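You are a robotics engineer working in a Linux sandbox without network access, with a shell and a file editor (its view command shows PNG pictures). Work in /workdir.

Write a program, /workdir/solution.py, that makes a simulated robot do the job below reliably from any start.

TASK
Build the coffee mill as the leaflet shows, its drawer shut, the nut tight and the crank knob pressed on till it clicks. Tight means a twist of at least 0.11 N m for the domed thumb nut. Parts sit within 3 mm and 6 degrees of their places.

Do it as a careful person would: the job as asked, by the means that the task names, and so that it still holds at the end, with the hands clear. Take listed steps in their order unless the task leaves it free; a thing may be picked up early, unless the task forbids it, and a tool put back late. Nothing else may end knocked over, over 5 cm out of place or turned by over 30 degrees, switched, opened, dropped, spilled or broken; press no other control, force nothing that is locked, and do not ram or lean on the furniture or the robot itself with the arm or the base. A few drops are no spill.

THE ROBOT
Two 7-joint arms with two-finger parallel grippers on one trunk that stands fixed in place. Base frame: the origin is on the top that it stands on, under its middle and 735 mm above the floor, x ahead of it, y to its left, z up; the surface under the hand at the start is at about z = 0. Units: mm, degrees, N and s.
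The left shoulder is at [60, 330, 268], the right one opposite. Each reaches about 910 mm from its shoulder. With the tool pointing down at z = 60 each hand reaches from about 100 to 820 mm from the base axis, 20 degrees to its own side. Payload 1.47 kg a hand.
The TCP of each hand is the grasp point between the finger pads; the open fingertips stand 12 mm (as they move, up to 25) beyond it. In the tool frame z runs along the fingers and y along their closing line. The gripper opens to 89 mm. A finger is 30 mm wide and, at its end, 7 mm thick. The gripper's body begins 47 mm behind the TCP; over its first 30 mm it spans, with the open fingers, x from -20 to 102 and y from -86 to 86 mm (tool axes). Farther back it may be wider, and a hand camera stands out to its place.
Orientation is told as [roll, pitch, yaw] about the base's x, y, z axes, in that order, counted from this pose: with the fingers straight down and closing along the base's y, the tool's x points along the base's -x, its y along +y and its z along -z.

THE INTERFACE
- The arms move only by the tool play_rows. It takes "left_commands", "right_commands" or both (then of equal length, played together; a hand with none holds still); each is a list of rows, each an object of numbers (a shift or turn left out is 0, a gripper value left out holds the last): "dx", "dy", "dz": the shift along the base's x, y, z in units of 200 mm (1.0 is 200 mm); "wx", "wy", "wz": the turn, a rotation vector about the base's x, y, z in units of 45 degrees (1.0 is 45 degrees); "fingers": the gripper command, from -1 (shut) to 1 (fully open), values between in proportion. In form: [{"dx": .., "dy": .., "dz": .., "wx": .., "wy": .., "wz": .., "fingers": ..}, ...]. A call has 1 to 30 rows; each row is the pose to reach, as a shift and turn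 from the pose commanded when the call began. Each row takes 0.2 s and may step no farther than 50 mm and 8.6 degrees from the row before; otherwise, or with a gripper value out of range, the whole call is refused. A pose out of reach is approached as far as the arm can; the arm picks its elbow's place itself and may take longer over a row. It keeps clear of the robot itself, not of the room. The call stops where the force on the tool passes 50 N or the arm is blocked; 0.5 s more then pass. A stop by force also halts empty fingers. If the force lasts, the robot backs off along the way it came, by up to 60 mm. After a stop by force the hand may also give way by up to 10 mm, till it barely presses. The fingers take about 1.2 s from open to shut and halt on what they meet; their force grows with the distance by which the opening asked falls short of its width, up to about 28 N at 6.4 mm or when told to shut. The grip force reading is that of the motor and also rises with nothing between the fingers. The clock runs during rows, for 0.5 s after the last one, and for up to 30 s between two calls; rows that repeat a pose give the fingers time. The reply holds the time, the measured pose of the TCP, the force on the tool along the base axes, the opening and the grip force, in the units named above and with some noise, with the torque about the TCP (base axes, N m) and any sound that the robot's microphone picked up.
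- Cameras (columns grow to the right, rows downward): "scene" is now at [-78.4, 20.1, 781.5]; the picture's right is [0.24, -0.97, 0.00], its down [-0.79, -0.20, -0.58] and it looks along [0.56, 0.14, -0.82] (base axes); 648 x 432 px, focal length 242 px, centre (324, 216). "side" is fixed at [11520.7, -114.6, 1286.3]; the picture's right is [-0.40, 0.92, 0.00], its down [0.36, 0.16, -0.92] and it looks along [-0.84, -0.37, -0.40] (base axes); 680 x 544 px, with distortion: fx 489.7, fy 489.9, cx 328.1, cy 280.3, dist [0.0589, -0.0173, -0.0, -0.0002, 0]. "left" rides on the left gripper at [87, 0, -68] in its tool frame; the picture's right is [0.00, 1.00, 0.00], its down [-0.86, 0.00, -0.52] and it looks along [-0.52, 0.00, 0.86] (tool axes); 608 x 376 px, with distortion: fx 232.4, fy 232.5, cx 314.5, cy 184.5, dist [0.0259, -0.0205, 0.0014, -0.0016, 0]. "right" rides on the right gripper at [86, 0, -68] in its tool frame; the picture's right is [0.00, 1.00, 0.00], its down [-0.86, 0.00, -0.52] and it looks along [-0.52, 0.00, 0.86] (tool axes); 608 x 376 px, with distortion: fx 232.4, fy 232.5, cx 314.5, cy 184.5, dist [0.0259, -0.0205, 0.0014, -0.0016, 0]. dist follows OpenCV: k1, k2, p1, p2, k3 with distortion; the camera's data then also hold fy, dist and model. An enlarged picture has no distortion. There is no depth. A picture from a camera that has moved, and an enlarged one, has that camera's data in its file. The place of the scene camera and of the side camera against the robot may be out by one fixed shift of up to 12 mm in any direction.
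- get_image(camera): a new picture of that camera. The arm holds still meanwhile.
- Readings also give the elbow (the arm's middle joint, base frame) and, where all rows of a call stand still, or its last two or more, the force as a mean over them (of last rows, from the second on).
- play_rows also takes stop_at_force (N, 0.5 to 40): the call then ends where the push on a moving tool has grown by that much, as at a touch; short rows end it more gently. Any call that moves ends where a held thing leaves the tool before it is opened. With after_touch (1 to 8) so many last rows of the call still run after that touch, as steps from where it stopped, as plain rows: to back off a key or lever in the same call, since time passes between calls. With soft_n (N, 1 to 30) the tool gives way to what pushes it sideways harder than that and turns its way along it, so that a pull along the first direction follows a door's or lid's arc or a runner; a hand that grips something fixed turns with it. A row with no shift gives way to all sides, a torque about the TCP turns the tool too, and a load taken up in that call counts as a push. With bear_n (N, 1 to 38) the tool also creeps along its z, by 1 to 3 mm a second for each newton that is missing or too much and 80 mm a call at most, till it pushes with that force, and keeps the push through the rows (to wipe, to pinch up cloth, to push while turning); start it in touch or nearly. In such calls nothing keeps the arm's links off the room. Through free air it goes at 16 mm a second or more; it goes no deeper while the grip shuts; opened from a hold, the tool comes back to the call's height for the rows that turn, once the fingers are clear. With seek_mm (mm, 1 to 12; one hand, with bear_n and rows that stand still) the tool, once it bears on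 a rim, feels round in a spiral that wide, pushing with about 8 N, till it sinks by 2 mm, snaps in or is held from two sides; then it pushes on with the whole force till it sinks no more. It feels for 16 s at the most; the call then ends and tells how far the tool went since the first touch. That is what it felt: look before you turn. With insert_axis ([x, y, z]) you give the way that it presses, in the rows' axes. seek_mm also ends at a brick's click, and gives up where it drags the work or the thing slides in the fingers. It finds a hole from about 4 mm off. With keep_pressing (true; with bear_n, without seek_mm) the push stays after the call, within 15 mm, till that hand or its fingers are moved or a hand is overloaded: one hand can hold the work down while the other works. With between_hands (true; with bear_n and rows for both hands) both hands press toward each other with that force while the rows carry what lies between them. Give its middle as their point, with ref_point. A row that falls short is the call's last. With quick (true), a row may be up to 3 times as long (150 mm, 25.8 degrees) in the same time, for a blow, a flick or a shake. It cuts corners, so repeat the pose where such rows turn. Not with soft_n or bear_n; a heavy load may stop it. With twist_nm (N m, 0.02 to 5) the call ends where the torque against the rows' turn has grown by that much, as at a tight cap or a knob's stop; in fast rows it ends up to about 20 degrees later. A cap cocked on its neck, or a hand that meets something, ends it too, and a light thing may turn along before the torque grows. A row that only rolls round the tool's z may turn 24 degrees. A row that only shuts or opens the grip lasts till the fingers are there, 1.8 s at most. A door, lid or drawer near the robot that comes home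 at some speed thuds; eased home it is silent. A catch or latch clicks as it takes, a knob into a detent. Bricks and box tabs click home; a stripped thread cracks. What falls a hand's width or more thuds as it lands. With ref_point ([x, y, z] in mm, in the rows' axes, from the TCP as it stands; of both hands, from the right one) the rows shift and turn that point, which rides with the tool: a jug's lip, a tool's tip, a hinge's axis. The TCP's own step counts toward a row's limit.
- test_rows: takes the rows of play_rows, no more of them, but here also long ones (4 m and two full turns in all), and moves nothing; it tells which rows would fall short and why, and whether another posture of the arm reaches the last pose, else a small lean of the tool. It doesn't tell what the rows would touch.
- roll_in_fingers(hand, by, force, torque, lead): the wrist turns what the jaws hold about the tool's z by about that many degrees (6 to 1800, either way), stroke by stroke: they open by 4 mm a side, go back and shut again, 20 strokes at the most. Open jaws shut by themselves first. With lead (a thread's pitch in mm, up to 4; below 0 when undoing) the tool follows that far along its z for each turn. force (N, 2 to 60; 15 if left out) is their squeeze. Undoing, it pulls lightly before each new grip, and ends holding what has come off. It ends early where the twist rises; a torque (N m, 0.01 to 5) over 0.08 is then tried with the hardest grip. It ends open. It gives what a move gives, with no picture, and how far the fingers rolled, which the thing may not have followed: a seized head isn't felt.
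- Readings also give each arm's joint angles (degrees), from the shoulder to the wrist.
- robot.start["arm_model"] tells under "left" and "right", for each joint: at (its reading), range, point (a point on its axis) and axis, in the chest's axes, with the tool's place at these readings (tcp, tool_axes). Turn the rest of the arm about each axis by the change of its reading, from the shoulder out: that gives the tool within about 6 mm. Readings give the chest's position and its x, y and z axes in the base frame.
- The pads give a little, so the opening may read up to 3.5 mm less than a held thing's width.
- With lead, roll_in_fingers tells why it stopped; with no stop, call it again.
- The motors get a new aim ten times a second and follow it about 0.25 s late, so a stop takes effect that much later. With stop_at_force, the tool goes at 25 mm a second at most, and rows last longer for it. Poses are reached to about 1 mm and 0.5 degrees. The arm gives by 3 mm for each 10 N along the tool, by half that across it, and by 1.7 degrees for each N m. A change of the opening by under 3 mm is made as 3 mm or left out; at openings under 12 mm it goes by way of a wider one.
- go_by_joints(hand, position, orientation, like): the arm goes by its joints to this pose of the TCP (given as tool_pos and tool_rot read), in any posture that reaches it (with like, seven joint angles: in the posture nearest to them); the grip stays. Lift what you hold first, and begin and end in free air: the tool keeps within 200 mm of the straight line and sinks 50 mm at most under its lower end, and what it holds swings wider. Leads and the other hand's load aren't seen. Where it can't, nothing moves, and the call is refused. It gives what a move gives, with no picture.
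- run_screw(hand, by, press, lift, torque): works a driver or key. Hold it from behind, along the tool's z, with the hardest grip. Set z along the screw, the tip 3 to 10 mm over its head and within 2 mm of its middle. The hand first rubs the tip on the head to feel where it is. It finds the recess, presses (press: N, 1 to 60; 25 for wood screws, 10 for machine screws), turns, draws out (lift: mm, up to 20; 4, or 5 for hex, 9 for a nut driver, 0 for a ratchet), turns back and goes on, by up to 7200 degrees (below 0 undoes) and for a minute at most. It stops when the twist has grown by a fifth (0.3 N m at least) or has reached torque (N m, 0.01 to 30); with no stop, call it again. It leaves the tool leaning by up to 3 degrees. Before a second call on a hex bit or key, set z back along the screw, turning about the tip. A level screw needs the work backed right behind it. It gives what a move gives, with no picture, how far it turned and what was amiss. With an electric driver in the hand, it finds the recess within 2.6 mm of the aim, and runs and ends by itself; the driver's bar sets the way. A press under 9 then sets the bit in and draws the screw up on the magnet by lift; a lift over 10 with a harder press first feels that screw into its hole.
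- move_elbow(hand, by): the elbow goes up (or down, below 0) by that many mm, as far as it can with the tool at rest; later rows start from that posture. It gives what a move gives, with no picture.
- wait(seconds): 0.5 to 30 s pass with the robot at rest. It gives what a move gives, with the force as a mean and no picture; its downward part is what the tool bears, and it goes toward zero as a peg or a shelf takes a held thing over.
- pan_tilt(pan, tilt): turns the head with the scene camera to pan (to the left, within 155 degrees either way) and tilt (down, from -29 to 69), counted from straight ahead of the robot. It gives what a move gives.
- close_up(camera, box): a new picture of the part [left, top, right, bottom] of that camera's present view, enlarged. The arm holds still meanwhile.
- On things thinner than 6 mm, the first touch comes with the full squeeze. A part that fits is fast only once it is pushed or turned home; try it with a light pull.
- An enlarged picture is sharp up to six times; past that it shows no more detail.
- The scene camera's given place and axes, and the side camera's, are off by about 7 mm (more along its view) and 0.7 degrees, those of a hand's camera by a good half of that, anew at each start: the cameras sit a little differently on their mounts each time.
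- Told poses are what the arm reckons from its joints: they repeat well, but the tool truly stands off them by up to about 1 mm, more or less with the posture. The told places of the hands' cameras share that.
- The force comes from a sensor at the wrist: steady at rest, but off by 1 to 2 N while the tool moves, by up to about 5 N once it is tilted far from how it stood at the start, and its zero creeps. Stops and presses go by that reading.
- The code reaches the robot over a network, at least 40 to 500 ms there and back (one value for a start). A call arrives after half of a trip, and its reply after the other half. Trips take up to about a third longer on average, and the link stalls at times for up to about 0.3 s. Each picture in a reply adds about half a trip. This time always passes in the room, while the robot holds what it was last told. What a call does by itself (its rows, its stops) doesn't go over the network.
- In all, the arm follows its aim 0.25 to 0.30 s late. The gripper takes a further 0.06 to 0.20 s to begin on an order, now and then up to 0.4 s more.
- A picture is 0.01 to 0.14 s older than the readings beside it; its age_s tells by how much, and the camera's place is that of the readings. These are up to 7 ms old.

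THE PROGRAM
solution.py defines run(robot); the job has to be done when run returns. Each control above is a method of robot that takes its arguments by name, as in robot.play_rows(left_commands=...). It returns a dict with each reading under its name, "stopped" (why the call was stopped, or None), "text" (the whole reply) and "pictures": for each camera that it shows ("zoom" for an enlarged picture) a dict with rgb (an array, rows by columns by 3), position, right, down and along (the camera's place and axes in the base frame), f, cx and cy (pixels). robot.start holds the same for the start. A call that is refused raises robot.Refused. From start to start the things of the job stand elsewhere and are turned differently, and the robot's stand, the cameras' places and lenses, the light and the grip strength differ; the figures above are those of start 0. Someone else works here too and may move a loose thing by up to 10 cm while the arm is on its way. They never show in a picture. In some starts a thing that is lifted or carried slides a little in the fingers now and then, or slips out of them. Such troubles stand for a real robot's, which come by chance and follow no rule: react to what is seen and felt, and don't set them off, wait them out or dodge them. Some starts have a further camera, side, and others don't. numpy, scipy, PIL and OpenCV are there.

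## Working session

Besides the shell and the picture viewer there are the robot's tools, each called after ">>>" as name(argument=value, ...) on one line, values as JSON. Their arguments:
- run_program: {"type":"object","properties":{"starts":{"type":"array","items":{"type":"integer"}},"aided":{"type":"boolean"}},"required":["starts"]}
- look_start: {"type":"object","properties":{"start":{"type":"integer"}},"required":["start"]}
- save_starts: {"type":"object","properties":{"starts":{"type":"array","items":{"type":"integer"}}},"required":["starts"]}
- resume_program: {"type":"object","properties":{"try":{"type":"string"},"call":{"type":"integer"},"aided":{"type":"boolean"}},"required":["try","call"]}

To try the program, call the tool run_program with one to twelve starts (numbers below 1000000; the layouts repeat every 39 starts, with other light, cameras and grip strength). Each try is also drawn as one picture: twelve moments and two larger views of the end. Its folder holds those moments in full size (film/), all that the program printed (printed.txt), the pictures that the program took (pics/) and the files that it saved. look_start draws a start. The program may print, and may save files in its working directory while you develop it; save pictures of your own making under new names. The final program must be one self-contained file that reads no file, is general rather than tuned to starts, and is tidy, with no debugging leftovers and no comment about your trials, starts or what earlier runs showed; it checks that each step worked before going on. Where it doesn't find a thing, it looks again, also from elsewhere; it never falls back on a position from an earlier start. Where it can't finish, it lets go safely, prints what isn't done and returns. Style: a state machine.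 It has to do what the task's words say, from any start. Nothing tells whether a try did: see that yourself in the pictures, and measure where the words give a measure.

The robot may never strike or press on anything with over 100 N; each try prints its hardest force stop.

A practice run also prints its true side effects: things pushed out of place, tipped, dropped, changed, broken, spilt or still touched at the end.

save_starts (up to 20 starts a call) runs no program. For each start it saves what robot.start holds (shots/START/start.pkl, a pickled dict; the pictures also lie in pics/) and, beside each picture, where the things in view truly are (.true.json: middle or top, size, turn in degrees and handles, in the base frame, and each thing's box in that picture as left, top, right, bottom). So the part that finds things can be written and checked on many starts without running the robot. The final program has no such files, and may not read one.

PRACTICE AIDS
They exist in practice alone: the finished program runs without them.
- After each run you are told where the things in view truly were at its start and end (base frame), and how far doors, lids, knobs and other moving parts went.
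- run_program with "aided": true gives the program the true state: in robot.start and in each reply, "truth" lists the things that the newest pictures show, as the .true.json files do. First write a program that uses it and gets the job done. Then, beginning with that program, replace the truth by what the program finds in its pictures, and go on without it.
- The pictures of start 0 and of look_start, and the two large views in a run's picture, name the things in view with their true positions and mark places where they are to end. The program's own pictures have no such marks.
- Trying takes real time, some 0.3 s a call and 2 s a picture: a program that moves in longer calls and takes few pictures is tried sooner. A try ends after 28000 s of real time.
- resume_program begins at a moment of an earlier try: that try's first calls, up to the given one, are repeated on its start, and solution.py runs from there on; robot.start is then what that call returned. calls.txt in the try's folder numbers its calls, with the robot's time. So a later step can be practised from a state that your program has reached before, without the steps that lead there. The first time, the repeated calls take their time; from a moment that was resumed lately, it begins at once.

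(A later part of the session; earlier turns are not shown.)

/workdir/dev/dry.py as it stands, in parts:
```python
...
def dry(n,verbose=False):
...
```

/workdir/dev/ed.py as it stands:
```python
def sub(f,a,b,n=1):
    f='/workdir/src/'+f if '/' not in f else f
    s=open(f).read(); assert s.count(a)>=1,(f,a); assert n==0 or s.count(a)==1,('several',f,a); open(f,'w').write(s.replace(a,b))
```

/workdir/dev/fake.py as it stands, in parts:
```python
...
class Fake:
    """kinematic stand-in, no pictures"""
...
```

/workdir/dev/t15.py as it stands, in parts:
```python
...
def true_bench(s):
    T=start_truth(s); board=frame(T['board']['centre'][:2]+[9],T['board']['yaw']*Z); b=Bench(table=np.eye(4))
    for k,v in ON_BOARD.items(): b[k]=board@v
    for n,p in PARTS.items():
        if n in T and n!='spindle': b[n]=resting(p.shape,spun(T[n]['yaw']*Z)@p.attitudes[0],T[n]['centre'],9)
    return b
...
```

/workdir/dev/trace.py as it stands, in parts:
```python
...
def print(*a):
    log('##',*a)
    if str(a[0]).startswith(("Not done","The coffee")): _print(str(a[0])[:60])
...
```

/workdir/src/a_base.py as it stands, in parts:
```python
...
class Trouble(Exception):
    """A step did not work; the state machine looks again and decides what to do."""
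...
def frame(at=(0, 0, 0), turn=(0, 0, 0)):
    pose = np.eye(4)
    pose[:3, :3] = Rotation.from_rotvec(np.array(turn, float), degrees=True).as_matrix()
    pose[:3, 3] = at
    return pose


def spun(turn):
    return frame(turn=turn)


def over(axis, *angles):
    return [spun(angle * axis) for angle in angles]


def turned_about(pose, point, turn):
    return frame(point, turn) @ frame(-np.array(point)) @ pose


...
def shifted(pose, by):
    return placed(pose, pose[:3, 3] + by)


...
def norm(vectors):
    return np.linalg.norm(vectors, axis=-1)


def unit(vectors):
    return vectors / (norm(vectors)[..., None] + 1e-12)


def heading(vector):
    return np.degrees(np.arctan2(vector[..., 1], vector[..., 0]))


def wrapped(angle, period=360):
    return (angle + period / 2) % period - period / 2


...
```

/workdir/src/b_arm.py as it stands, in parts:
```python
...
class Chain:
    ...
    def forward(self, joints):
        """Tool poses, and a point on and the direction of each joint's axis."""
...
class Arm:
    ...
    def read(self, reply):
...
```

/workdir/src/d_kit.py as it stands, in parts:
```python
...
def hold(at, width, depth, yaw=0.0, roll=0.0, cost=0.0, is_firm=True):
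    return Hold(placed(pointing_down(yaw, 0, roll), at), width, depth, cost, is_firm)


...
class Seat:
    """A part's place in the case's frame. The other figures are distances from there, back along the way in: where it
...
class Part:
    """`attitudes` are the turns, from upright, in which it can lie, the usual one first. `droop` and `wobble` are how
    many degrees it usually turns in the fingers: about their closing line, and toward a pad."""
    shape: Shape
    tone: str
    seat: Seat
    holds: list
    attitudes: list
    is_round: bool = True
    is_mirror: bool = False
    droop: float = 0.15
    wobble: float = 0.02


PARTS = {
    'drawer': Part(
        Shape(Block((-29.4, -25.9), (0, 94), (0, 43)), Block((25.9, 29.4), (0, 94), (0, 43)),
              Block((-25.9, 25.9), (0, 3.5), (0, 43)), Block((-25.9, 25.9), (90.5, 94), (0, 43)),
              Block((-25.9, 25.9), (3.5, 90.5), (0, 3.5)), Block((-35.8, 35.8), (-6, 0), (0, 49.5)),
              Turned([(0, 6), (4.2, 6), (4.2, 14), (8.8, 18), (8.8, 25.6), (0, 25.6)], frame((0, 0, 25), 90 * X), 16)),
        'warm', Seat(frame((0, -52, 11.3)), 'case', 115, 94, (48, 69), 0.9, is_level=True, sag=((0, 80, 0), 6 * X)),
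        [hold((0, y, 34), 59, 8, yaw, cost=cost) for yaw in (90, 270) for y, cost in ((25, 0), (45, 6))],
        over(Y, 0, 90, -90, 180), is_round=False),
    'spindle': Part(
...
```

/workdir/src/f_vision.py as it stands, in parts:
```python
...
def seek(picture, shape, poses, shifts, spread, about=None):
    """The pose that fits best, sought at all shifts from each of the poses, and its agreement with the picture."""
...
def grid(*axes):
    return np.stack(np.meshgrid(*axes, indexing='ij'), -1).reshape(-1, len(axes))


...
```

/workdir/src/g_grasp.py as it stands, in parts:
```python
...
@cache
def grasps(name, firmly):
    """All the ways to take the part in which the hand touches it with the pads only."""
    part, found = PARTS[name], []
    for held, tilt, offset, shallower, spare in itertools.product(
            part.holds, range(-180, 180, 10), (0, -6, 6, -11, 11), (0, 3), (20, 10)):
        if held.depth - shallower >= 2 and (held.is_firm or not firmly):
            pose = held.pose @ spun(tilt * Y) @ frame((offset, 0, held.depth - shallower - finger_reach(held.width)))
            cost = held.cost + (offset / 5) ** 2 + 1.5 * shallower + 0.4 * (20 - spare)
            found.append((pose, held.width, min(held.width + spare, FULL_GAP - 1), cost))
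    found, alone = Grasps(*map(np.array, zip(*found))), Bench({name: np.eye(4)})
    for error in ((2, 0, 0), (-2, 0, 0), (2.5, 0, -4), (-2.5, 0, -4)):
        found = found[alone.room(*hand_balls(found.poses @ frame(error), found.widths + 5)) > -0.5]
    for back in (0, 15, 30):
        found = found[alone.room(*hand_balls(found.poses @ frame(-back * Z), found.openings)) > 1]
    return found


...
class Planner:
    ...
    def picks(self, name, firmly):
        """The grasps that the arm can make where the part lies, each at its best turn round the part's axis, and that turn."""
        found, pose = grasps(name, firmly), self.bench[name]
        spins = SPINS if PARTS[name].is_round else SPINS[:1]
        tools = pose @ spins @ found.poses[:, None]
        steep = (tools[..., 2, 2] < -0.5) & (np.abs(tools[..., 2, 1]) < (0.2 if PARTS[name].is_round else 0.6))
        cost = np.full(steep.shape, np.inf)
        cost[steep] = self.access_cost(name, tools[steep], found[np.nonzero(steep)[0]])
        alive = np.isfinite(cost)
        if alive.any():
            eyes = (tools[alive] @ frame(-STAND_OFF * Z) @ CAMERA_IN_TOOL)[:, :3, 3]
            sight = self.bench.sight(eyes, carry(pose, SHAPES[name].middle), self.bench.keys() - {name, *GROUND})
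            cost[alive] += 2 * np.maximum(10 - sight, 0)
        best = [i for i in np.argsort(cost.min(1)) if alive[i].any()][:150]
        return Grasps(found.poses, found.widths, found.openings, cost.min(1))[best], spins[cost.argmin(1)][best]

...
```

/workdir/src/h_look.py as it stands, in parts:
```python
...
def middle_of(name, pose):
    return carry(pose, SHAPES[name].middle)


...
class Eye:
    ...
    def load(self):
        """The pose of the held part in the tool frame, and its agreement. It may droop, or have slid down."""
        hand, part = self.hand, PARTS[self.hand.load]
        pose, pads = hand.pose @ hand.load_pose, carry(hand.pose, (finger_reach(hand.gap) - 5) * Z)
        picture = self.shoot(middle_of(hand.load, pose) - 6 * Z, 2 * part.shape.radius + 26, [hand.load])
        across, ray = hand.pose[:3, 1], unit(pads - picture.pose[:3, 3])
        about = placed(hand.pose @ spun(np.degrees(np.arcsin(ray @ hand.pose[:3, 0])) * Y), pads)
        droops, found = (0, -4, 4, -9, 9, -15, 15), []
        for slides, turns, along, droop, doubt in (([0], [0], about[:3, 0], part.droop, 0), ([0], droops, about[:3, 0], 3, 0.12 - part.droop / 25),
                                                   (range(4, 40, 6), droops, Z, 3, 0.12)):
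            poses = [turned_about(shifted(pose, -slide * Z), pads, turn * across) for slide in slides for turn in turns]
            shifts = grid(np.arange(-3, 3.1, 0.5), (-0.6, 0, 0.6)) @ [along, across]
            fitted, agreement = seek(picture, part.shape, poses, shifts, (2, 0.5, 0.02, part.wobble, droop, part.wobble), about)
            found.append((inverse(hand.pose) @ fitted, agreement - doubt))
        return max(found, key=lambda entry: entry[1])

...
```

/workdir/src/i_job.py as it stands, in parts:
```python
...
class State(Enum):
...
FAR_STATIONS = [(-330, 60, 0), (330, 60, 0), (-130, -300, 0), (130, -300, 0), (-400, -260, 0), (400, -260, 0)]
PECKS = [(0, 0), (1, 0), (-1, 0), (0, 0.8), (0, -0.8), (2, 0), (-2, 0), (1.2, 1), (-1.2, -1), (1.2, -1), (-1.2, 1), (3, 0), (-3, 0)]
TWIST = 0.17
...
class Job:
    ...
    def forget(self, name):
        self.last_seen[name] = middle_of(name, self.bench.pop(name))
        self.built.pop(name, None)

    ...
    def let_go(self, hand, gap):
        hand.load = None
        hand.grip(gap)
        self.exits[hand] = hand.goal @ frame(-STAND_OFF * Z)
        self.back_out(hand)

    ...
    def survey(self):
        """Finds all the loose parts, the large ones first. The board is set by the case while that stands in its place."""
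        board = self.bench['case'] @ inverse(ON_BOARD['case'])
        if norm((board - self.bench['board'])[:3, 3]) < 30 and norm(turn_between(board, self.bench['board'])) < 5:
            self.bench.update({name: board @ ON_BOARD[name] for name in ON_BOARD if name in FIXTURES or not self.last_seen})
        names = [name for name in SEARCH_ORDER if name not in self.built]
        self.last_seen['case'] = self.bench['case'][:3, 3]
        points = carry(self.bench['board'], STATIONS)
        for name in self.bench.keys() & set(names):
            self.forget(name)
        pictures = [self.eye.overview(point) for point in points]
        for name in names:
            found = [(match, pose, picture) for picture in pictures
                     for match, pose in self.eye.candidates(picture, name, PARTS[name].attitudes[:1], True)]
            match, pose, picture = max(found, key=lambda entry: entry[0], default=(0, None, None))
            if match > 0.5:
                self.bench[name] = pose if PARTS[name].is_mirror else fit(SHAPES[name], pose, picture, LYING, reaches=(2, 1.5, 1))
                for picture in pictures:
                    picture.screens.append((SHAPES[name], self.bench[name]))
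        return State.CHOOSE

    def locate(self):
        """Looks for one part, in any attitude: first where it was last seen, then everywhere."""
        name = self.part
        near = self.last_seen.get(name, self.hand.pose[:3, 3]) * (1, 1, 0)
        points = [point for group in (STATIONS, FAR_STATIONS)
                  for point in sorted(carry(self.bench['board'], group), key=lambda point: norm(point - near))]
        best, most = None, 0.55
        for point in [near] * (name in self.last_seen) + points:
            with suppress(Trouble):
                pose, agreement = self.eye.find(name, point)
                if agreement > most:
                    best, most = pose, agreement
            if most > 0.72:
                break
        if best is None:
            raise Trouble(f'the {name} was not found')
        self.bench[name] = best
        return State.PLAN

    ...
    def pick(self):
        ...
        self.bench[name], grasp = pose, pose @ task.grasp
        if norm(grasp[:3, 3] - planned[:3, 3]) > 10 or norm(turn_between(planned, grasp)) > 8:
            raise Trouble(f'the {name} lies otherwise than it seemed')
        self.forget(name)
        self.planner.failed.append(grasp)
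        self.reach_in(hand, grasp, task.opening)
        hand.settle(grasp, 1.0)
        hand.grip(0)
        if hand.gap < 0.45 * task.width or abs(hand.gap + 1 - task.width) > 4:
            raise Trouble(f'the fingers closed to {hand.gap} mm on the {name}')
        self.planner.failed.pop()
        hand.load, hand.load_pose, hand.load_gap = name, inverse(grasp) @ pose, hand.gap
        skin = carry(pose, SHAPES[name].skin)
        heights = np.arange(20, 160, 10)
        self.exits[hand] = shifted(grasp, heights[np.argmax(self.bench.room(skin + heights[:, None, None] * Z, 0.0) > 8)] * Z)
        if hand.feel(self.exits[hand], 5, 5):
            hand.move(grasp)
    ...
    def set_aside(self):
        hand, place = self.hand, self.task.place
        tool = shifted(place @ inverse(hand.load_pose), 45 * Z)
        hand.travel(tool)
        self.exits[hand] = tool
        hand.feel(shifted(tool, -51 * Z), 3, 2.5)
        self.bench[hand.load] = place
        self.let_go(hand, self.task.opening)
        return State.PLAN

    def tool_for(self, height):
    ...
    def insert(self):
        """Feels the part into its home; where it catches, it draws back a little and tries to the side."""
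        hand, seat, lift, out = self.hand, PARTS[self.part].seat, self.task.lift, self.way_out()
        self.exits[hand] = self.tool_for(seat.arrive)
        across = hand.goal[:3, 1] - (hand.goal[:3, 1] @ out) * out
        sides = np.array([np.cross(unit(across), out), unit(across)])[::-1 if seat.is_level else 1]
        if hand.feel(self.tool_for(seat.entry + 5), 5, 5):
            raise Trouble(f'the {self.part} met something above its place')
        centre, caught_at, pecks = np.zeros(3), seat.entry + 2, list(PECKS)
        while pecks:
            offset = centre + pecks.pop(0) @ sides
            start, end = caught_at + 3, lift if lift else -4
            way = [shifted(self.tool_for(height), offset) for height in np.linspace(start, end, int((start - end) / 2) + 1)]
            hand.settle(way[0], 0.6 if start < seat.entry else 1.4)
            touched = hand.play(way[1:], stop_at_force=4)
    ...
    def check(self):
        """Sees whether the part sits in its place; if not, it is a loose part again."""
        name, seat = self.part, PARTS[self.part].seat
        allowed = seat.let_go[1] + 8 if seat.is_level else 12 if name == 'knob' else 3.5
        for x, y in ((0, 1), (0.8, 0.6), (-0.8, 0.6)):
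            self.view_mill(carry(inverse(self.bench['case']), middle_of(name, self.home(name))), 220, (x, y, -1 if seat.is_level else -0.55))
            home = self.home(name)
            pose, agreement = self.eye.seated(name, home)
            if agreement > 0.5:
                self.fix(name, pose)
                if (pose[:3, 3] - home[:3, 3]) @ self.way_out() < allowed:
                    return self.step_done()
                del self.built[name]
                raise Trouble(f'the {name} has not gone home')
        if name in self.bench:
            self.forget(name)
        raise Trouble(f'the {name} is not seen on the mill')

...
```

```bash
cd /workdir && cat dev/dry.py dev/trace.py dev/s.sh dev/ed.py dev/build.sh
```

```text
exec(open('/workdir/dev/t15.py').read().split("if __name__")[0])
import traceback
class Dry(Fake):
    def __init__(s,n): super().__init__(n); s.state['stopped']=None; s.state['text']='rose to the torque snap'; s.job=None; s.moves=0
    def play_rows(s,**k):
        r=super().play_rows(**k); h='left' if 'left_commands' in k else 'right'
        if s.state[h+'_finger_gap']<1 and s.job.task: s.state[h+'_finger_gap']=s.job.task.width-1
        return dict(s.state)
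    def go_by_joints(s,**k): s.moves+=1; return super().go_by_joints(**k)
    def wait(s,**k): return dict(s.state)
    def roll_in_fingers(s,**k): return dict(s.state)
def dry(n,verbose=False):
    global print
    R=Dry(n); J=Job(R); R.job=J; t=time.time(); o=[]
    for h in J.hands: h.park()
    J.bench.update(true_bench(n)); J.hand,J.helper=J.hands[::1 if J.bench['case'][1,3]>0 else -1]; J.eye,J.planner=Eye(J.hand),Planner(J.hand,J.built); J.last_seen['case']=0
    E=J.eye; E.case=lambda *a:(J.bench['case'],1); E.spindle=lambda p,r:(p,1); E.crank=lambda p,t:(p,1); E.load=lambda:(J.hand.load_pose,1); E.loose=lambda n,p,r:(p,1)
    E.seated=lambda n,p:(J.bench[n] if n=='drawer' else p,1)
    plan=J.plan
    def plan2():
        out=plan(); k=J.task
        if out is State.PICK: o.append(('%s %d%s%s'%(k.name[:4],tl(J.bench[k.name]@k.grasp),'^%d'%k.lift if k.lift else '','n' if k.opening-k.width<15 else '')+('>%d'%tl(k.place@k.grasp) if k.name=='knob' else '')).join('[]' if not k.is_final else ('','')))
        return out
    J.plan=plan2
    def locate():
        o.append('UNSEEN '+J.part); p=PARTS[J.part]; J.bench[J.part]=resting(p.shape,p.attitudes[0],J.planner.free_spots(J.part)[0],9); return State.PLAN
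    J.locate=locate
    import builtins
    print=lambda *a: None if a[0].startswith(('Done','The coffee')) else o.append('!!'+' '.join(a))
    try: J.run(State.CHOOSE)
    except Exception: o.append(traceback.format_exc())
    print=builtins.print; print(n,J.hand.side[0],*o,'%d swings %.0fs'%(R.moves,time.time()-t),sep=' | ',flush=True)
for n in sys.argv[1:]: dry(int(n))
# dev only: logging, overlays and checkpoints round the real program
import pickle,time,os,sys,traceback,glob
np.set_printoptions(suppress=True,precision=2,linewidth=250)
_T0=time.time(); _LOG=open('log.txt','w',1); _N=[0,0,0.0]; _TRUTH={}; _print=print
_TN={'grounds drawer':'drawer','mill spindle':'spindle','cone burr':'cone','ring burr':'ring burr','bean hopper':'hopper','copper hopper lid':'lid','setting ring':'setting ring','mill crank':'crank','domed thumb nut':'nut','wooden crank knob':'knob','coffee mill leaflet':'easel','inlaid mill case':'case','coffee mill board':'board'}
def log(*a): _LOG.write(' '.join(map(str,a))+'\n')
def print(*a):
    log('##',*a)
    if str(a[0]).startswith(("Not done","The coffee")): _print(str(a[0])[:60])
def _r(v,n=1): return '['+' '.join(('%.'+str(n)+'f')%x for x in np.ravel(v))+']'
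def _p(P): return _r(P[:3,3])+' y%.1f t%.1f'%(heading(P[:3,0]),from_vertical(P[:3,2]))
class _Spy:
    def __init__(s,robot,start): s.r,s.Refused,s.start=robot,robot.Refused,start
    def __getattr__(s,name):
        def f(**kw):
            try: r=getattr(s.r,name)(**kw)
            except s.Refused as e: log('   REFUSED',name,e); raise
            finally: _N[0]+=1
            if 'pictures' in r and name in('close_up','get_image'):
                _TRUTH.clear(); _TRUTH.update({_TN.get(t['name'],t['name']):t for t in r.get('truth') or []})
            if name in('play_rows','go_by_joints','roll_in_fingers') or name=='wait' and ('heard' in r['text'] or r['stopped']):
                h=kw.get('hand') or ('right' if 'right_commands' in kw else 'left'); _N[2]=r['time']
                extra=[l for l in r['text'].split('\n') if l and not l.startswith(('time','left_','right_','chest','head pan','stopped')) and 'joints allow' not in l and 'stops so far' not in l]
                st=r['stopped']; st='' if not st else 'TOUCH' if 'as much as was asked' in st else st
                log('    %d %s %s%s%s t%.0f'%(_N[0],h[0],name[:4],len(kw.get(h+'_commands',[])) or '','f' if 'stop_at_force' in kw else '',r['time']),_r(r[h+'_tool_pos']),_r(r[h+'_tool_rot'],0),'F',_r(r[h+'_force']),'g',r[h+'_finger_gap'],st,*extra)
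            return r
        return f
_last={}
def _draw(pic,items,tag):
    im=(255*(pic.rgb/255.)**0.7).astype(np.uint8)
    for sh,pose in items:
        for u in pic.project(pic.outline(sh,pose)[0]): cv2.circle(im,tuple(np.round(u*16).astype(int).tolist()),14,(0,255,255),-1,cv2.LINE_AA,4)
    im=np.ascontiguousarray(im[::-1,::-1,::-1])
    cv2.putText(im,tag,(4,18),0,.6,(0,0,0),3); cv2.putText(im,tag,(4,18),0,.6,(0,255,255),1)
    os.makedirs('v',exist_ok=True); cv2.imwrite('v/%03d.jpg'%_N[1],im)
_shoot=Eye.shoot
def _shoot2(self,*a,**k):
    p=_shoot(self,*a,**k); _N[1]+=1; _last['pic']=p; h=self.hand
    _last['ctx']=dict(rgb=p.rgb.astype(np.uint8),f=p.focal,cx=p.centre[0]+.5,cy=p.centre[1]+.5,tool=h.pose,gap=h.gap,mount=self.mount,bench=dict(self.bench),load=h.load,load_pose=h.load_pose,load_gap=h.load_gap,truth=dict(_TRUTH),side=h.side)
    os.makedirs('k',exist_ok=True); pickle.dump(_last['ctx'],open('k/%03d.pkl'%_N[1],'wb')); return p
Eye.shoot=_shoot2
def _watch(method,name_of,shape_of=None):
    f=getattr(Eye,method)
    def g(self,*a,**k):
        t=time.process_time(); before=self.hand.load_pose; out=f(self,*a,**k); pose,agr=out[:2]; name=name_of(self,a)
        world=self.hand.pose@pose if method=='load' else pose; o=''
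        if method=='load': d=pose@inverse(before); o='moved %s %s'%(_r(carry(d,(0,0,20))-(0,0,20)),_r(turn_between(np.eye(4),d)))
        if name in _TRUTH: T=_TRUTH[name]; o+=' | err %s true y%s t%s'%(_r(middle_of(name,world)-T['centre']),T['yaw'],T['tilt'])
        log('  P%d %s %s %.2f'%(_N[1],method,name,agr),_p(world),o,'%.1fs'%(time.process_time()-t))
        _draw(_last['pic'],[(shape_of or SHAPES[name],world)],'%d %s %s %.2f'%(_N[1],method,name,agr))
        pickle.dump(dict(_last['ctx'],method=method,name=name,args=a,out=out),open('k/%03d.pkl'%_N[1],'wb')); return out
    setattr(Eye,method,g)
_watch('case',lambda s,a:'case',CASE_TOP); _watch('spindle',lambda s,a:'spindle'); _watch('crank',lambda s,a:'crank')
_watch('load',lambda s,a:s.hand.load); _watch('seated',lambda s,a:a[0]); _watch('loose',lambda s,a:a[0])
_cand=Eye.candidates
def _cand2(self,picture,name,*a):
    out=_cand(self,picture,name,*a)
    if len(a)==1: log('  P%d candidates'%_N[1],name,*['%.2f %s t%.0f'%(m,_r(middle_of(name,p),0),from_vertical(p[:3,2])) for m,p in out[:4]],'true',_TRUTH.get(name,{}).get('centre'),_TRUTH.get(name,{}).get('tilt')); _draw(picture,[(SHAPES[name],p) for m,p in out[:4]],'%d candidates %s'%(_N[1],name))
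    return out
Eye.candidates=_cand2
def _state(st):
    f=getattr(Job,st.name.lower())
    def g(self):
        os.makedirs('c',exist_ok=True)
        class P(pickle.Pickler):
            def persistent_id(s,o): return 'robot' if o is self.robot else None
        try:
            snap=dict(state=st.name,bench=dict(self.bench),built=self.built,last_seen=self.last_seen,todo=self.todo,troubles=dict(self.troubles),part=self.part,task=self.task and vars(self.task),side=self.hand.side,mount=self.eye and self.eye.is_calibrated and self.eye.mount,hands={h.side:{k:v for k,v in vars(h).items() if k in('goal','load','load_pose','load_gap')} for h in self.hands},exits={h.side:p for h,p in self.exits.items()},pics=_N[1])
            pickle.dump(snap,open('c/%04d_%s.pkl'%(_N[0],st.name),'wb'))
        except Exception as e: log('no checkpoint',e)
        log('%s %s call %d t%.0f real %.0f cpu %.0f'%(st.name,self.part,_N[0],_N[2],time.time()-_T0,time.process_time()))
        out=f(self)
        if st is State.PLAN and out is State.PICK:
            t=self.task; G=self.bench[t.name]@t.grasp; Q=t.place@t.grasp
            log('  plan',t.name,'final' if t.is_final else 'aside','tilt %.0f>%.0f'%tuple(np.degrees(np.arctan2(-P[2,0],-P[2,2])) for P in(G,Q)),'lift',t.lift,'w',t.width,t.opening,t.blockers,'at',_r(G[:3,3],0),'to',_r(Q[:3,3],0))
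        if st is State.SURVEY: log('  survey',*['%s %s'%(n,_r(middle_of(n,self.bench[n])[:2],0)) for n in PARTS if n in self.bench])
        return out
    setattr(Job,st.name.lower(),g)
for _s in State: _state(_s)
def run(robot):
    start=dict(robot.start); s=int(os.getcwd().split('start')[-1]); state=State.FIND_BOARD; ck=None
    if 'arm_model' not in start or os.path.exists('/workdir/dev/resume.txt') and start['time']>0:
        ck=open('/workdir/dev/resume.txt').read().strip(); d=pickle.load(open(f'/workdir/shots/{s%39}/start.pkl','rb'))
        first=os.path.join(os.path.dirname(os.path.dirname(ck)),'start.pkl')
        d=pickle.load(open(first,'rb')); start={**d,**robot.wait(seconds=0.5),'pictures':d['pictures']}; _N[0]=int(os.path.basename(ck)[:4])+1
    pickle.dump(start,open('start.pkl','wb'))
    job=Job(_Spy(robot,start))
    if ck:
        c=pickle.load(open(ck,'rb')); state=State[c['state']]; job.bench.update(c['bench']); job.built.update(c['built']); job.last_seen=c['last_seen']; job.todo=c['todo']; job.part=c['part']
        job.task=c['task'] and Plan(**c['task']); H={h.side:h for h in job.hands}; job.hand,job.helper=sorted(job.hands,key=lambda h:h.side!=c['side'])
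        for k,v in c['hands'].items(): vars(H[k]).update(v)
        job.exits={H[k]:v for k,v in c['exits'].items()}; job.eye=Eye(job.hand); job.planner=Planner(job.hand,job.built)
        if c['mount'] is not False and c['mount'] is not None: job.eye.mount=c['mount']; job.eye.is_calibrated=True
    if os.path.exists('/workdir/dev/until.txt'):
        n=int(open('/workdir/dev/until.txt').read()); del job.todo[max(0,n-len(STEPS)+len(job.todo)):]
    try: job.run(state)
    except Exception: log(traceback.format_exc()); _print(traceback.format_exc()[-600:])
    log('END t%.0f real %.0f cpu %.0f'%(_N[2],time.time()-_T0,time.process_time()))
#!/bin/bash
# short summary of runs: troubles only
for d in /workdir/runs/$1*; do echo "== $(basename $d)"; grep '^## \|Traceback\|Error\|^END' $d/log.txt | sed 's/^## //; s/Done: put on the /+/; s/Done: /+/' | cut -c1-${2:-70} | uniq -c | sed 's/^ *1 //; s/^ *//' | tr '\n' '|'; echo; done
def sub(f,a,b,n=1):
    f='/workdir/src/'+f if '/' not in f else f
    s=open(f).read(); assert s.count(a)>=1,(f,a); assert n==0 or s.count(a)==1,('several',f,a); open(f,'w').write(s.replace(a,b))
#!/bin/bash
cd /workdir; cat src/*.py > solution.py
[ "$1" = clean ] || cat dev/trace.py >> solution.py
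python3 -m py_compile solution.py && python3 -m pyflakes solution.py 2>/dev/null | head; wc -l solution.py
```

```bash
cd /workdir && cat dev/t15.py | head -60 && ls runs | tail -8
```

```text
exec(open('/workdir/dev/fake.py').read())
def true_bench(s):
    T=start_truth(s); board=frame(T['board']['centre'][:2]+[9],T['board']['yaw']*Z); b=Bench(table=np.eye(4))
    for k,v in ON_BOARD.items(): b[k]=board@v
    for n,p in PARTS.items():
        if n in T and n!='spindle': b[n]=resting(p.shape,spun(T[n]['yaw']*Z)@p.attitudes[0],T[n]['centre'],9)
    return b
def tl(P): return int(round(np.degrees(np.arctan2(-P[2,0],-P[2,2]))))
if __name__=='__main__':
  for s in map(int,sys.argv[1:]):
    b=true_bench(s); R=Fake(s); H=Hand(R,'left' if b['case'][1,3]>0 else 'right',b); built={}; PL=Planner(H,built); o=[]; t=time.time()
    flip=spun(180*Z) if b['case'][0,0]>0 else np.eye(4)
    for n,part in PARTS.items():
        if n not in b: o.append(n+' unseen'); continue
        S=b['case']@(flip if n in('crank','knob') else np.eye(4))@part.seat.pose
        seats=S@SPINS if part.is_round else S[None]
        for k in range(5):
            pl=PL.to_mill(n,seats,np.zeros(len(seats)))
            if pl and not pl.blockers: break
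            m=pl.blockers[0] if pl else n; a=PL.aside(m)
            if a and a.blockers: m=a.blockers[0]; a=PL.aside(m)
            o.append('[%s %s %s]'%('blk' if pl else 'none',m,a and tl(b[m]@a.grasp)))
            if not a: break
            b[m]=a.place
        if pl: o.append('%s %d%s%s'%(n[:4],tl(b[n]@pl.grasp),'' if not pl.lift else '^%d'%pl.lift,'n' if pl.opening-pl.width<15 else '')+('>%d'%tl(pl.place@pl.grasp) if n=='knob' else ''))
        b[n]=S; built[n]=1
    print(s,H.side[0],*o,'%.0fs'%(time.time()-t),sep=' | ',flush=True)
031_start0
031_start1
031_start2
031_start5
032_start0
032_start1
032_start2
032_start5
```

```bash
cd /workdir && cat > /tmp/e.py <<'EOF'
exec(open('/workdir/dev/ed.py').read())
sub('i_job.py',"sides = np.array([np.cross(unit(across), out), unit(across)])[::-1 if seat.is_level else 1]","sides = np.array([np.cross(unit(across), out), unit(across)])\n        sides[0] *= np.sign(sides[0, 2]) if seat.is_level else 1")
sub('i_job.py',"PECKS = [(0, 0), (1, 0), (-1, 0), (0, 0.8), (0, -0.8), (2, 0), (-2, 0), (1.2, 1), (-1.2, -1), (1.2, -1), (-1.2, 1), (3, 0), (-3, 0)]",
"PECKS = [(0, 0), (1, 0), (-1, 0), (0, 0.9), (0, -0.9), (2, 0), (-2, 0), (1.2, 1.1), (-1.2, -1.1), (1.2, -1.1), (-1.2, 1.1), (3.2, 0), (-3.2, 0),\n         (0, 1.9), (0, -1.9), (2.5, 1.2), (2.5, -1.2)]")
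sub('d_kit.py','''"""`attitudes` are the turns, from upright, in which it can lie, the usual one first. `droop` and `wobble` are how
    many degrees it usually turns in the fingers: about their closing line, and toward a pad."""''',
'''"""`attitudes` are the turns, from upright, in which it can lie, the usual one first. `play`, `droop` and `wobble` tell
    how far it is usually off in the fingers: in mm along the pads, and in degrees about their closing line and toward a pad."""''')
sub('d_kit.py',"    droop: float = 0.15\n","    play: float = 2.0\n    droop: float = 0.15\n")
sub('d_kit.py',"Seat(frame((0, -52, 11.3)), 'case', 115, 94, (48, 69), 0.9,","Seat(frame((0, -52, 11.8)), 'case', 115, 94, (48, 69), 0.5,")
sub('d_kit.py',"[hold((0, y, 34), 59, 8, yaw, cost=cost) for yaw in (90, 270) for y, cost in ((25, 0), (45, 6))],\n        over(Y, 0, 90, -90, 180), is_round=False),",
"[hold((0, y, 31), 59, 8, yaw, cost=cost) for yaw in (90, 270) for y, cost in ((27, 0), (45, 6))],\n        over(Y, 0, 90, -90, 180), is_round=False, play=0.05, droop=0.05),")
sub('h_look.py',"""        for slides, turns, along, droop, doubt in (([0], [0], about[:3, 0], part.droop, 0), ([0], droops, about[:3, 0], 3, 0.12 - part.droop / 25),
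                                                   (range(4, 40, 6), droops, Z, 3, 0.12)):
            poses = [turned_about(shifted(pose, -slide * Z), pads, turn * across) for slide in slides for turn in turns]
            shifts = grid(np.arange(-3, 3.1, 0.5), (-0.6, 0, 0.6)) @ [along, across]
            fitted, agreement = seek(picture, part.shape, poses, shifts, (2, 0.5, 0.02, part.wobble, droop, part.wobble), about)
""","""        for slides, turns, along, play, droop, doubt in (([0], [0], about[:3, 0], part.play, part.droop, 0),
                                                         ([0], droops, about[:3, 0], 2, 3, 0.12 - part.droop / 25),
                                                         (range(4, 40, 6), droops, Z, 2, 3, 0.12)):
            poses = [turned_about(shifted(pose, -slide * Z), pads, turn * across) for slide in slides for turn in turns]
            shifts = grid(play * np.linspace(-1.5, 1.5, 13), (-0.6, 0, 0.6)) @ [along, across]
            fitted, agreement = seek(picture, part.shape, poses, shifts, (play, 0.5, 0.02, part.wobble, droop, part.wobble), about)
""")
EOF
python3 /tmp/e.py; dev/build.sh; cat dev/re_.py; cat dev/fake.py | head -50
```

```text
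1906 solution.py
exec(open('/workdir/dev/vt.py').read())
class _H: pass
def eye_of(d):
    h=_H(); h.pose,h.gap,h.load,h.load_pose,h.load_gap,h.side=d['tool'],d['gap'],d['load'],d['load_pose'],d['load_gap'],d['side']; h.bench=Bench(d['bench'])
    e=Eye.__new__(Eye); e.hand,e.bench,e.mount=h,h.bench,d['mount']
    def shoot(point,size,but=()): e.pic=Picture(d,h.pose@e.mount,e.screens(but)); return e.pic
    e.shoot=shoot; return e
def recs(pat,method,name=None):
    for f in sorted(glob.glob('/workdir/runs/%s/k/*.pkl'%pat)):
        d=pickle.load(open(f,'rb'))
        if d.get('method')==method and (name is None or d['name'] in name.split(',')): d['id']=f.split('/')[-3].replace('start','')+':'+f[-7:-4]; yield d
def r1(v,n=1): return '['+' '.join(('%.'+str(n)+'f')%x for x in np.ravel(v))+']'
def err(d,world):
    T=d['truth'].get(d['name'])
    return '' if not T else '%s tilt %.1f/%s yaw %.1f/%s'%(r1(middle_of(d['name'],world)-T['centre']),from_vertical(world[:3,2]),T['tilt'],heading(world[:3,0]),T['yaw'])
exec(open('/workdir/dev/load.py').read())
class Fake:
    """kinematic stand-in, no pictures"""
    class Refused(Exception): pass
    def __init__(s,n):
        s.start=pickle.load(open(f'/workdir/shots/{n}/start.pkl','rb')); s.state={k:v for k,v in s.start.items() if k!='pictures'}; s.rows=0
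        s.ch={k:Chain(s.start['arm_model'][k],np.array(s.start['chest position'])) for k in('left','right')}
    def pose(s,h): return frame(s.state[h+'_tool_pos'],Rotation.from_euler('xyz',s.state[h+'_tool_rot'],degrees=True).as_rotvec(degrees=True))@TOOL_DOWN
    def put(s,h,P):
        s.state[h+'_tool_pos']=P[:3,3].tolist(); s.state[h+'_tool_rot']=Rotation.from_matrix((P@TOOL_DOWN)[:3,:3]).as_euler('xyz',degrees=True).tolist()
        s.state[h+'_joint angles']=s.ch[h].upright(P[None])[0][0].tolist()
    def play_rows(s,left_commands=None,right_commands=None,**k):
        h,rows=('left',left_commands) if left_commands else ('right',right_commands); P0=s.pose(h); Q=P0
        for r in rows:
            P=placed(spun(45*np.array([r['wx'],r['wy'],r['wz']]))@P0,P0[:3,3]+200*np.array([r['dx'],r['dy'],r['dz']]))
            assert norm(P[:3,3]-Q[:3,3])<50 and norm(turn_between(P,Q))<8.6,(P,Q); Q=P; s.rows+=1
            if 'fingers' in r: s.state[h+'_finger_gap']=(r['fingers']+1)*44.5
        s.put(h,P); return dict(s.state)
    def go_by_joints(s,hand,position,orientation,like):
        s.put(hand,frame(position,Rotation.from_euler('xyz',orientation,degrees=True).as_rotvec(degrees=True))@TOOL_DOWN); return dict(s.state)
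```

```bash
cd /workdir && cat > /tmp/t.py <<'EOF'
exec(open('/workdir/dev/t15.py').read().split("if __name__")[0])
R=Fake(5); c=R.ch['right']
print(c.limits)
for e in (0,5,10,15,20,26,35):
    j=np.array([[0,10,0,e,0,70,0.]]); t,p,a=c.forward(j); print(e, norm(p[0,5]-p[0,1]).round(1), norm(p[0,4]-p[0,1]).round(1))
for s in range(39):
    try: b=true_bench(s)
    except Exception as ex: print(s,'no'); continue
    sh=np.array([60,330 if b['case'][1,3]>0 else -330])
    print(s,*['%s %d(%d)'%(n[:4],norm(middle_of(n,b[n])[:2]-sh),wrapped(heading(b[n][:3,2] if n=='knob' else b[n][:3,0])-heading(middle_of(n,b[n])[:2]-sh),180)) for n in PARTS if n in b and norm(middle_of(n,b[n])[:2]-sh)>740])
EOF
python3 /tmp/t.py
```

```text
[[-175. -116. -175.   -3. -175.  -95. -175.]
 [ 175.  118.  175.  181.  175.  178.  175.]]
0 636.0 636.0
5 641.0 641.0
10 644.7 644.7
15 647.3 647.3
20 648.6 648.6
26 648.6 648.6
35 645.3 645.3
0 ring 803(88)
1 cone 827(60)
2 lid 820(-32) cran 838(-24)
3 lid 862(-71) nut 749(87)
4 cone 855(75) ring 746(-4)
5 lid 863(42) cran 777(22) knob 860(30)
6 lid 831(23) cran 831(-81)
7 lid 854(75) nut 813(-82)
8 cone 761(85) ring 861(22)
9 lid 818(-85) knob 853(-14)
10 lid 826(-2) knob 808(-80)
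11 lid 844(40) sett 763(-78)
12 lid 845(-72)
13 lid 838(-82) sett 823(-2)
14 cone 824(-83)
15 ring 741(-72)
16 lid 814(63) sett 751(-7)
17 lid 773(25)
18 lid 867(-55)
19 cone 783(-56) ring 833(-75)
20 cone 795(-39)
21 cone 859(56) ring 763(59)
22 cone 795(-14)
23 lid 798(-28)
24 lid 849(-49) cran 838(-30) knob 837(-33)
25 cone 829(-73)
26 lid 836(77)
27 lid 859(45)
28 lid 806(-73)
29 no
30 lid 846(-61)
31 lid 807(85)
32 lid 808(-13)
33 lid 815(-60) cran 809(1)
34 lid 850(-87) cran 866(-26)
35 lid 819(64)
36 lid 867(84) cran 781(39)
37 lid 866(-34) nut 795(-65)
38 lid 839(35) cran 795(-77)
```

```bash
cd /workdir && cat > /tmp/e.py <<'EOF'
exec(open('/workdir/dev/ed.py').read())
sub('g_grasp.py','''@cache
def grasps(name, firmly):
    """All the ways to take the part in which the hand touches it with the pads only."""
    part, found = PARTS[name], []
    for held, tilt, offset, shallower, spare in itertools.product(
            part.holds, range''','''def slanted_holds(shape):
    """Holds for a small round part that lies on its side, at a slant to its axis or along it."""
    for roll in (-70, -20, 20, 70, 90):
        across = spun(roll * X)[:3, 1]
        extent = (shape.corners - shape.middle) @ across
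        yield hold(shape.middle + across * (extent.max() + extent.min()) / 2, np.ptp(extent), 7, 0, roll, 20, False)


@cache
def grasps(name, firmly):
    """All the ways to take the part in which the hand touches it with the pads only."""
    part, found = PARTS[name], []
    holds = part.holds + (list(slanted_holds(part.shape)) if name in ('cone', 'ring burr', 'knob') else [])
    for held, tilt, offset, shallower, spare in itertools.product(
            holds, range''')
sub('g_grasp.py',"< (0.2 if PARTS[name].is_round else 0.6))","< (0.25 if PARTS[name].is_round else 0.6))")
sub('i_job.py',"if hand.gap < 0.45 * task.width or abs(hand.gap + 1 - task.width) > 4:","if not max(0.45 * task.width, task.width - (5 if task.is_final else 15)) < hand.gap < task.width + 3:")
sub('i_job.py',"""        self.bench[hand.load] = place
        self.let_go(hand, self.task.opening)
        return State.PLAN
""","""        self.last_seen[hand.load] = middle_of(hand.load, place)
        self.let_go(hand, self.task.opening)
        return State.LOCATE
""")
sub('/workdir/dev/dry.py',"""        o.append('UNSEEN '+J.part); p=PARTS[J.part];""","""        if J.task and J.task.name==J.part and not J.task.is_final: J.bench[J.part]=J.task.place; return State.PLAN
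        o.append('UNSEEN '+J.part); p=PARTS[J.part];""")
EOF
python3 /tmp/e.py; dev/build.sh; (python3 dev/dry.py 5 24 34 > /tmp/d1.txt 2>&1 &  python3 dev/dry.py 9 18 36 > /tmp/d2.txt 2>&1; wait); cat /tmp/d1.txt /tmp/d2.txt
```

```text
1915 solution.py
5 | r | draw -10^62 | spin 0 | cone -40^20 | ring -40^14 | hopp -20 | lid -50 | sett 0 | cran -20n | nut -30 | knob -57>20 | 66 swings 72s
24 | r | [ring 0] | [sett 0] | draw 20^55 | spin 0 | cone -30^20 | ring -40^14 | hopp -20 | lid -40 | sett 0 | cran -60 | nut -10 | knob -43>-120 | 79 swings 76s
34 | r | draw 0^69 | spin 0 | cone -40^20 | ring -40^14 | hopp -20 | lid -50 | sett -10 | cran -60 | nut 0 | knob 7>-70 | 68 swings 68s
9 | r | [nut 0] | draw -20^55 | spin 0 | cone -40^20 | ring -40^14 | hopp -20 | lid -30 | sett 10 | cran 0 | nut 0 | knob -37>40 | 74 swings 77s
18 | r | [draw 20] | draw 0^69 | spin 0 | cone -40^20 | ring -40^14 | hopp -20 | lid -60 | sett 0 | cran 0 | nut 0 | knob -3>-80 | 73 swings 71s
36 | r | [nut 0] | [knob 3>3] | draw -20^55 | spin 0 | cone -30^27 | ring -40^14 | hopp -20 | lid -50 | sett 0 | cran 10 | nut 0 | knob -7>70 | 74 swings 75s
```

```bash
cd /workdir && cat > /tmp/e.py <<'EOF'
exec(open('/workdir/dev/ed.py').read())
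sub('i_job.py',"        self.last_seen[hand.load] = middle_of(hand.load, place)\n","        self.bench[hand.load] = place\n")
sub('i_job.py',"""        name = self.part
        near = self""","""        name = self.part
        self.forget(name)
        near = self""")
sub('i_job.py',"""        self.last_seen[name] = middle_of(name, self.bench.pop(name))
        self.built""","""        if name in self.bench:
            self.last_seen[name] = middle_of(name, self.bench.pop(name))
        self.built""")
sub('i_job.py',"""        if name in self.bench:
            self.forget(name)
        raise Trouble(f'the {name} is not seen on the mill')""","""        self.forget(name)
        raise Trouble(f'the {name} is not seen on the mill')""")
sub('i_job.py',"""        for name in self.bench.keys() & set(names):
            self.forget(name)
""","""        for name in names:
            self.forget(name)
""")
EOF
python3 /tmp/e.py; dev/build.sh
```

```text
1916 solution.py
```

>>> run_program(starts=[0,1,2,5], aided=true)

```text
start 0: the program ran to its end; ended at 1138 s after 481 calls; force stops 0; side effects: none; picture: runs/033_start0/film.png
truly, at the start (base frame, mm): grounds drawer middle [578.0, 355.0, 34.0], turned -90.0 degrees; mill spindle middle [715.0, 108.0, 73.0], turned 180.0 degrees; cone burr middle [745.0, 62.0, 22.0], turned -176.0 degrees; ring burr middle [863.0, 302.0, 24.0], turned -93.0 degrees; bean hopper middle [385.0, 108.0, 31.0], turned 180.0 degrees; copper hopper lid middle [244.0, 122.0, 21.0], turned -94.0 degrees; setting ring middle [183.0, 219.0, 13.0], turned 13.0 degrees; mill crank middle [228.0, 336.0, 22.0], turned 139.0 degrees; domed thumb nut middle [657.0, 290.0, 19.0], turned 46.0 degrees; wooden crank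 knob middle [484.0, 296.0, 21.0], turned -92.0 degrees; coffee mill leaflet middle [555.0, -63.0, 142.0], turned 180.0 degrees; inlaid mill case middle [555.0, 152.0, 58.0], turned 180.0 degrees; coffee mill board middle [555.0, 108.0, 14.0], turned 180.0 degrees
truly, at the end (base frame, mm): grounds drawer middle [554.0, 171.0, 44.0], turned -180.0 degrees; ring burr middle [555.0, 153.0, 102.0], turned -156.0 degrees; bean hopper middle [554.0, 152.0, 129.0], turned -100.0 degrees; copper hopper lid middle [553.0, 152.0, 157.0], turned -69.0 degrees; setting ring middle [553.0, 152.0, 173.0], turned 111.0 degrees; mill crank middle [514.0, 153.0, 190.0], turned 179.0 degrees; domed thumb nut middle [552.0, 152.0, 196.0], turned -25.0 degrees; wooden crank knob middle [474.0, 153.0, 203.0], turned -67.0 degrees
The coffee mill is built.

start 1: the program ran to its end; ended at 1202 s after 588 calls; force stops 0; side effects: none; picture: runs/033_start1/film.png
truly, at the start (base frame, mm): grounds drawer middle [562.0, 282.0, 34.0], turned 106.0 degrees; mill spindle middle [715.0, 108.0, 73.0], turned 180.0 degrees; cone burr middle [857.0, 109.0, 22.0], turned 45.0 degrees; ring burr middle [755.0, 168.0, 24.0], turned -135.0 degrees; bean hopper middle [405.0, 125.0, 31.0], turned 20.0 degrees; copper hopper lid middle [241.0, 97.0, 21.0], turned 117.0 degrees; setting ring middle [244.0, 348.0, 13.0], turned 177.0 degrees; mill crank middle [376.0, 244.0, 26.0], turned 158.0 degrees; domed thumb nut middle [340.0, 361.0, 19.0], turned -2.0 degrees; wooden crank knob middle [274.0, 224.0, 21.0], turned -128.0 degrees; coffee mill leaflet middle [555.0, -63.0, 142.0], turned 180.0 degrees; inlaid mill case middle [555.0, 152.0, 58.0], turned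 180.0 degrees; coffee mill board middle [555.0, 108.0, 14.0], turned 180.0 degrees
truly, at the end (base frame, mm): grounds drawer middle [554.0, 171.0, 44.0], turned -180.0 degrees; ring burr middle [554.0, 153.0, 102.0], turned -144.0 degrees; bean hopper middle [552.0, 152.0, 129.0], turned -84.0 degrees; copper hopper lid middle [552.0, 154.0, 157.0], turned 143.0 degrees; setting ring middle [551.0, 154.0, 173.0], turned 9.0 degrees; mill crank middle [512.0, 153.0, 190.0], turned -178.0 degrees; domed thumb nut middle [550.0, 154.0, 196.0], turned -105.0 degrees; wooden crank knob middle [472.0, 152.0, 202.0], turned -36.0 degrees
The coffee mill is built.

start 2: the program ran to its end; ended at 219 s after 136 calls; force stops 0; side effects: none; picture: runs/033_start2/film.png
truly, at the start (base frame, mm): grounds drawer middle [403.0, -336.0, 34.0], turned -92.0 degrees; mill spindle middle [385.0, -158.0, 73.0], turned 0.0 degrees; cone burr middle [215.0, -195.0, 22.0], turned -124.0 degrees; ring burr middle [285.0, -241.0, 24.0], turned 52.0 degrees; bean hopper middle [693.0, -175.0, 31.0], turned 72.0 degrees; copper hopper lid middle [866.0, -179.0, 21.0], turned -22.0 degrees; setting ring middle [592.0, -400.0, 13.0], turned -11.0 degrees; mill crank middle [898.0, -350.0, 22.0], turned 154.0 degrees; domed thumb nut middle [672.0, -327.0, 19.0], turned -170.0 degrees; wooden crank knob middle [630.0, -297.0, 21.0], turned -76.0 degrees; coffee mill leaflet middle [545.0, 13.0, 142.0], turned 0.0 degrees; inlaid mill case middle [545.0, -202.0, 58.0], turned 0.0 degrees; coffee mill board middle [545.0, -158.0, 14.0], turned 0.0 degrees
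truly, at the end (base frame, mm): grounds drawer middle [545.0, -292.0, 41.0], turned 0.0 degrees; mill spindle middle [385.0, -158.0, 73.0], turned 0.0 degrees; cone burr middle [215.0, -195.0, 22.0], turned -124.0 degrees; ring burr middle [285.0, -241.0, 24.0], turned 52.0 degrees; bean hopper middle [693.0, -175.0, 31.0], turned 72.0 degrees; copper hopper lid middle [866.0, -179.0, 21.0], turned -22.0 degrees; setting ring middle [405.0, -240.0, 13.0], turned 64.0 degrees; mill crank middle [898.0, -350.0, 22.0], turned 154.0 degrees; domed thumb nut middle [672.0, -327.0, 19.0], turned -170.0 degrees; wooden crank knob middle [630.0, -297.0, 21.0], turned -76.0 degrees
Not done: shut the drawer; set in the spindle; put on the co

start 5: the program ran to its end; ended at 674 s after 358 calls; force stops 0; side effects: none; picture: runs/033_start5/film.png
truly, at the start (base frame, mm): grounds drawer middle [545.0, -294.0, 34.0], turned -155.0 degrees; mill spindle middle [385.0, -108.0, 73.0], turned 0.0 degrees; cone burr middle [251.0, -124.0, 22.0], turned 64.0 degrees; ring burr middle [379.0, -277.0, 24.0], turned -106.0 degrees; bean hopper middle [715.0, -108.0, 31.0], turned 0.0 degrees; copper hopper lid middle [876.0, -49.0, 21.0], turned -118.0 degrees; setting ring middle [643.0, -334.0, 13.0], turned 9.0 degrees; mill crank middle [828.0, -212.0, 22.0], turned -149.0 degrees; domed thumb nut middle [639.0, -212.0, 19.0], turned 100.0 degrees; wooden crank knob middle [919.0, -279.0, 21.0], turned -146.0 degrees; coffee mill leaflet middle [545.0, 63.0, 142.0], turned 0.0 degrees; inlaid mill case middle [545.0, -152.0, 58.0], turned 0.0 degrees; coffee mill board middle [545.0, -108.0, 14.0], turned 0.0 degrees
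truly, at the end (base frame, mm): grounds drawer middle [545.0, -171.0, 44.0], turned 0.0 degrees; mill spindle middle [545.0, -153.0, 133.0], turned -17.0 degrees; cone burr middle [545.0, -152.0, 103.0], turned -180.0 degrees; ring burr middle [546.0, -153.0, 102.0], turned -77.0 degrees; bean hopper middle [546.0, -154.0, 129.0], turned -77.0 degrees; copper hopper lid middle [876.0, -49.0, 21.0], turned -118.0 degrees; setting ring middle [643.0, -334.0, 13.0], turned 9.0 degrees; mill crank middle [828.0, -212.0, 22.0], turned -149.0 degrees; domed thumb nut middle [639.0, -212.0, 19.0], turned 100.0 degrees; wooden crank knob middle [919.0, -279.0, 21.0], turned -146.0 degrees
Not done: put on the lid; put on the setting ring; put on th
```

```bash
cd /workdir; dev/s.sh 033 90
```

```text
== 033_start0
PICK: the drawer is not where it was seen|+put in the drawer|+shut the drawer|+set in the spindle|+cone burr|+ring burr|+hopper|+lid|+setting ring|PICK: the crank slipped out of the fingers|+crank|+nut|+tighten the nut|ALIGN: the case is not where it was|RECOVER: a pose was out of reach|PICK: the knob lies otherwise than it seemed|+knob|+click the knob home|+turn the crank as the leaflet shows|+see that the drawer is still shut|The coffee mill is built.|END t1138 real 1749 cpu 165|
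== 033_start1
+put in the drawer|+shut the drawer|+set in the spindle|+cone burr|+ring burr|+hopper|+lid|+setting ring|INSERT: the crank caught 3 mm before its place|INSERT: the crank caught 4 mm before its place|INSERT: the crank caught 3 mm before its place|+crank|+nut|+tighten the nut|+knob|+click the knob home|+turn the crank as the leaflet shows|+see that the drawer is still shut|The coffee mill is built.|END t1202 real 2356 cpu 127|
== 033_start2
+put in the drawer|9 SHUT: the drawer is not seen in the case|Not done: shut the drawer; set in the spindle; put on the cone burr; put on the ring burr;|END t219 real 302 cpu 54|
== 033_start5
+put in the drawer|4 SHUT: the drawer is not seen in the case|+shut the drawer|+set in the spindle|+cone burr|+ring burr|+hopper|9 PLAN: no grasp was found for the lid|Not done: put on the lid; put on the setting ring; put on the crank; put on the nut; tight|END t674 real 924 cpu 175|
```

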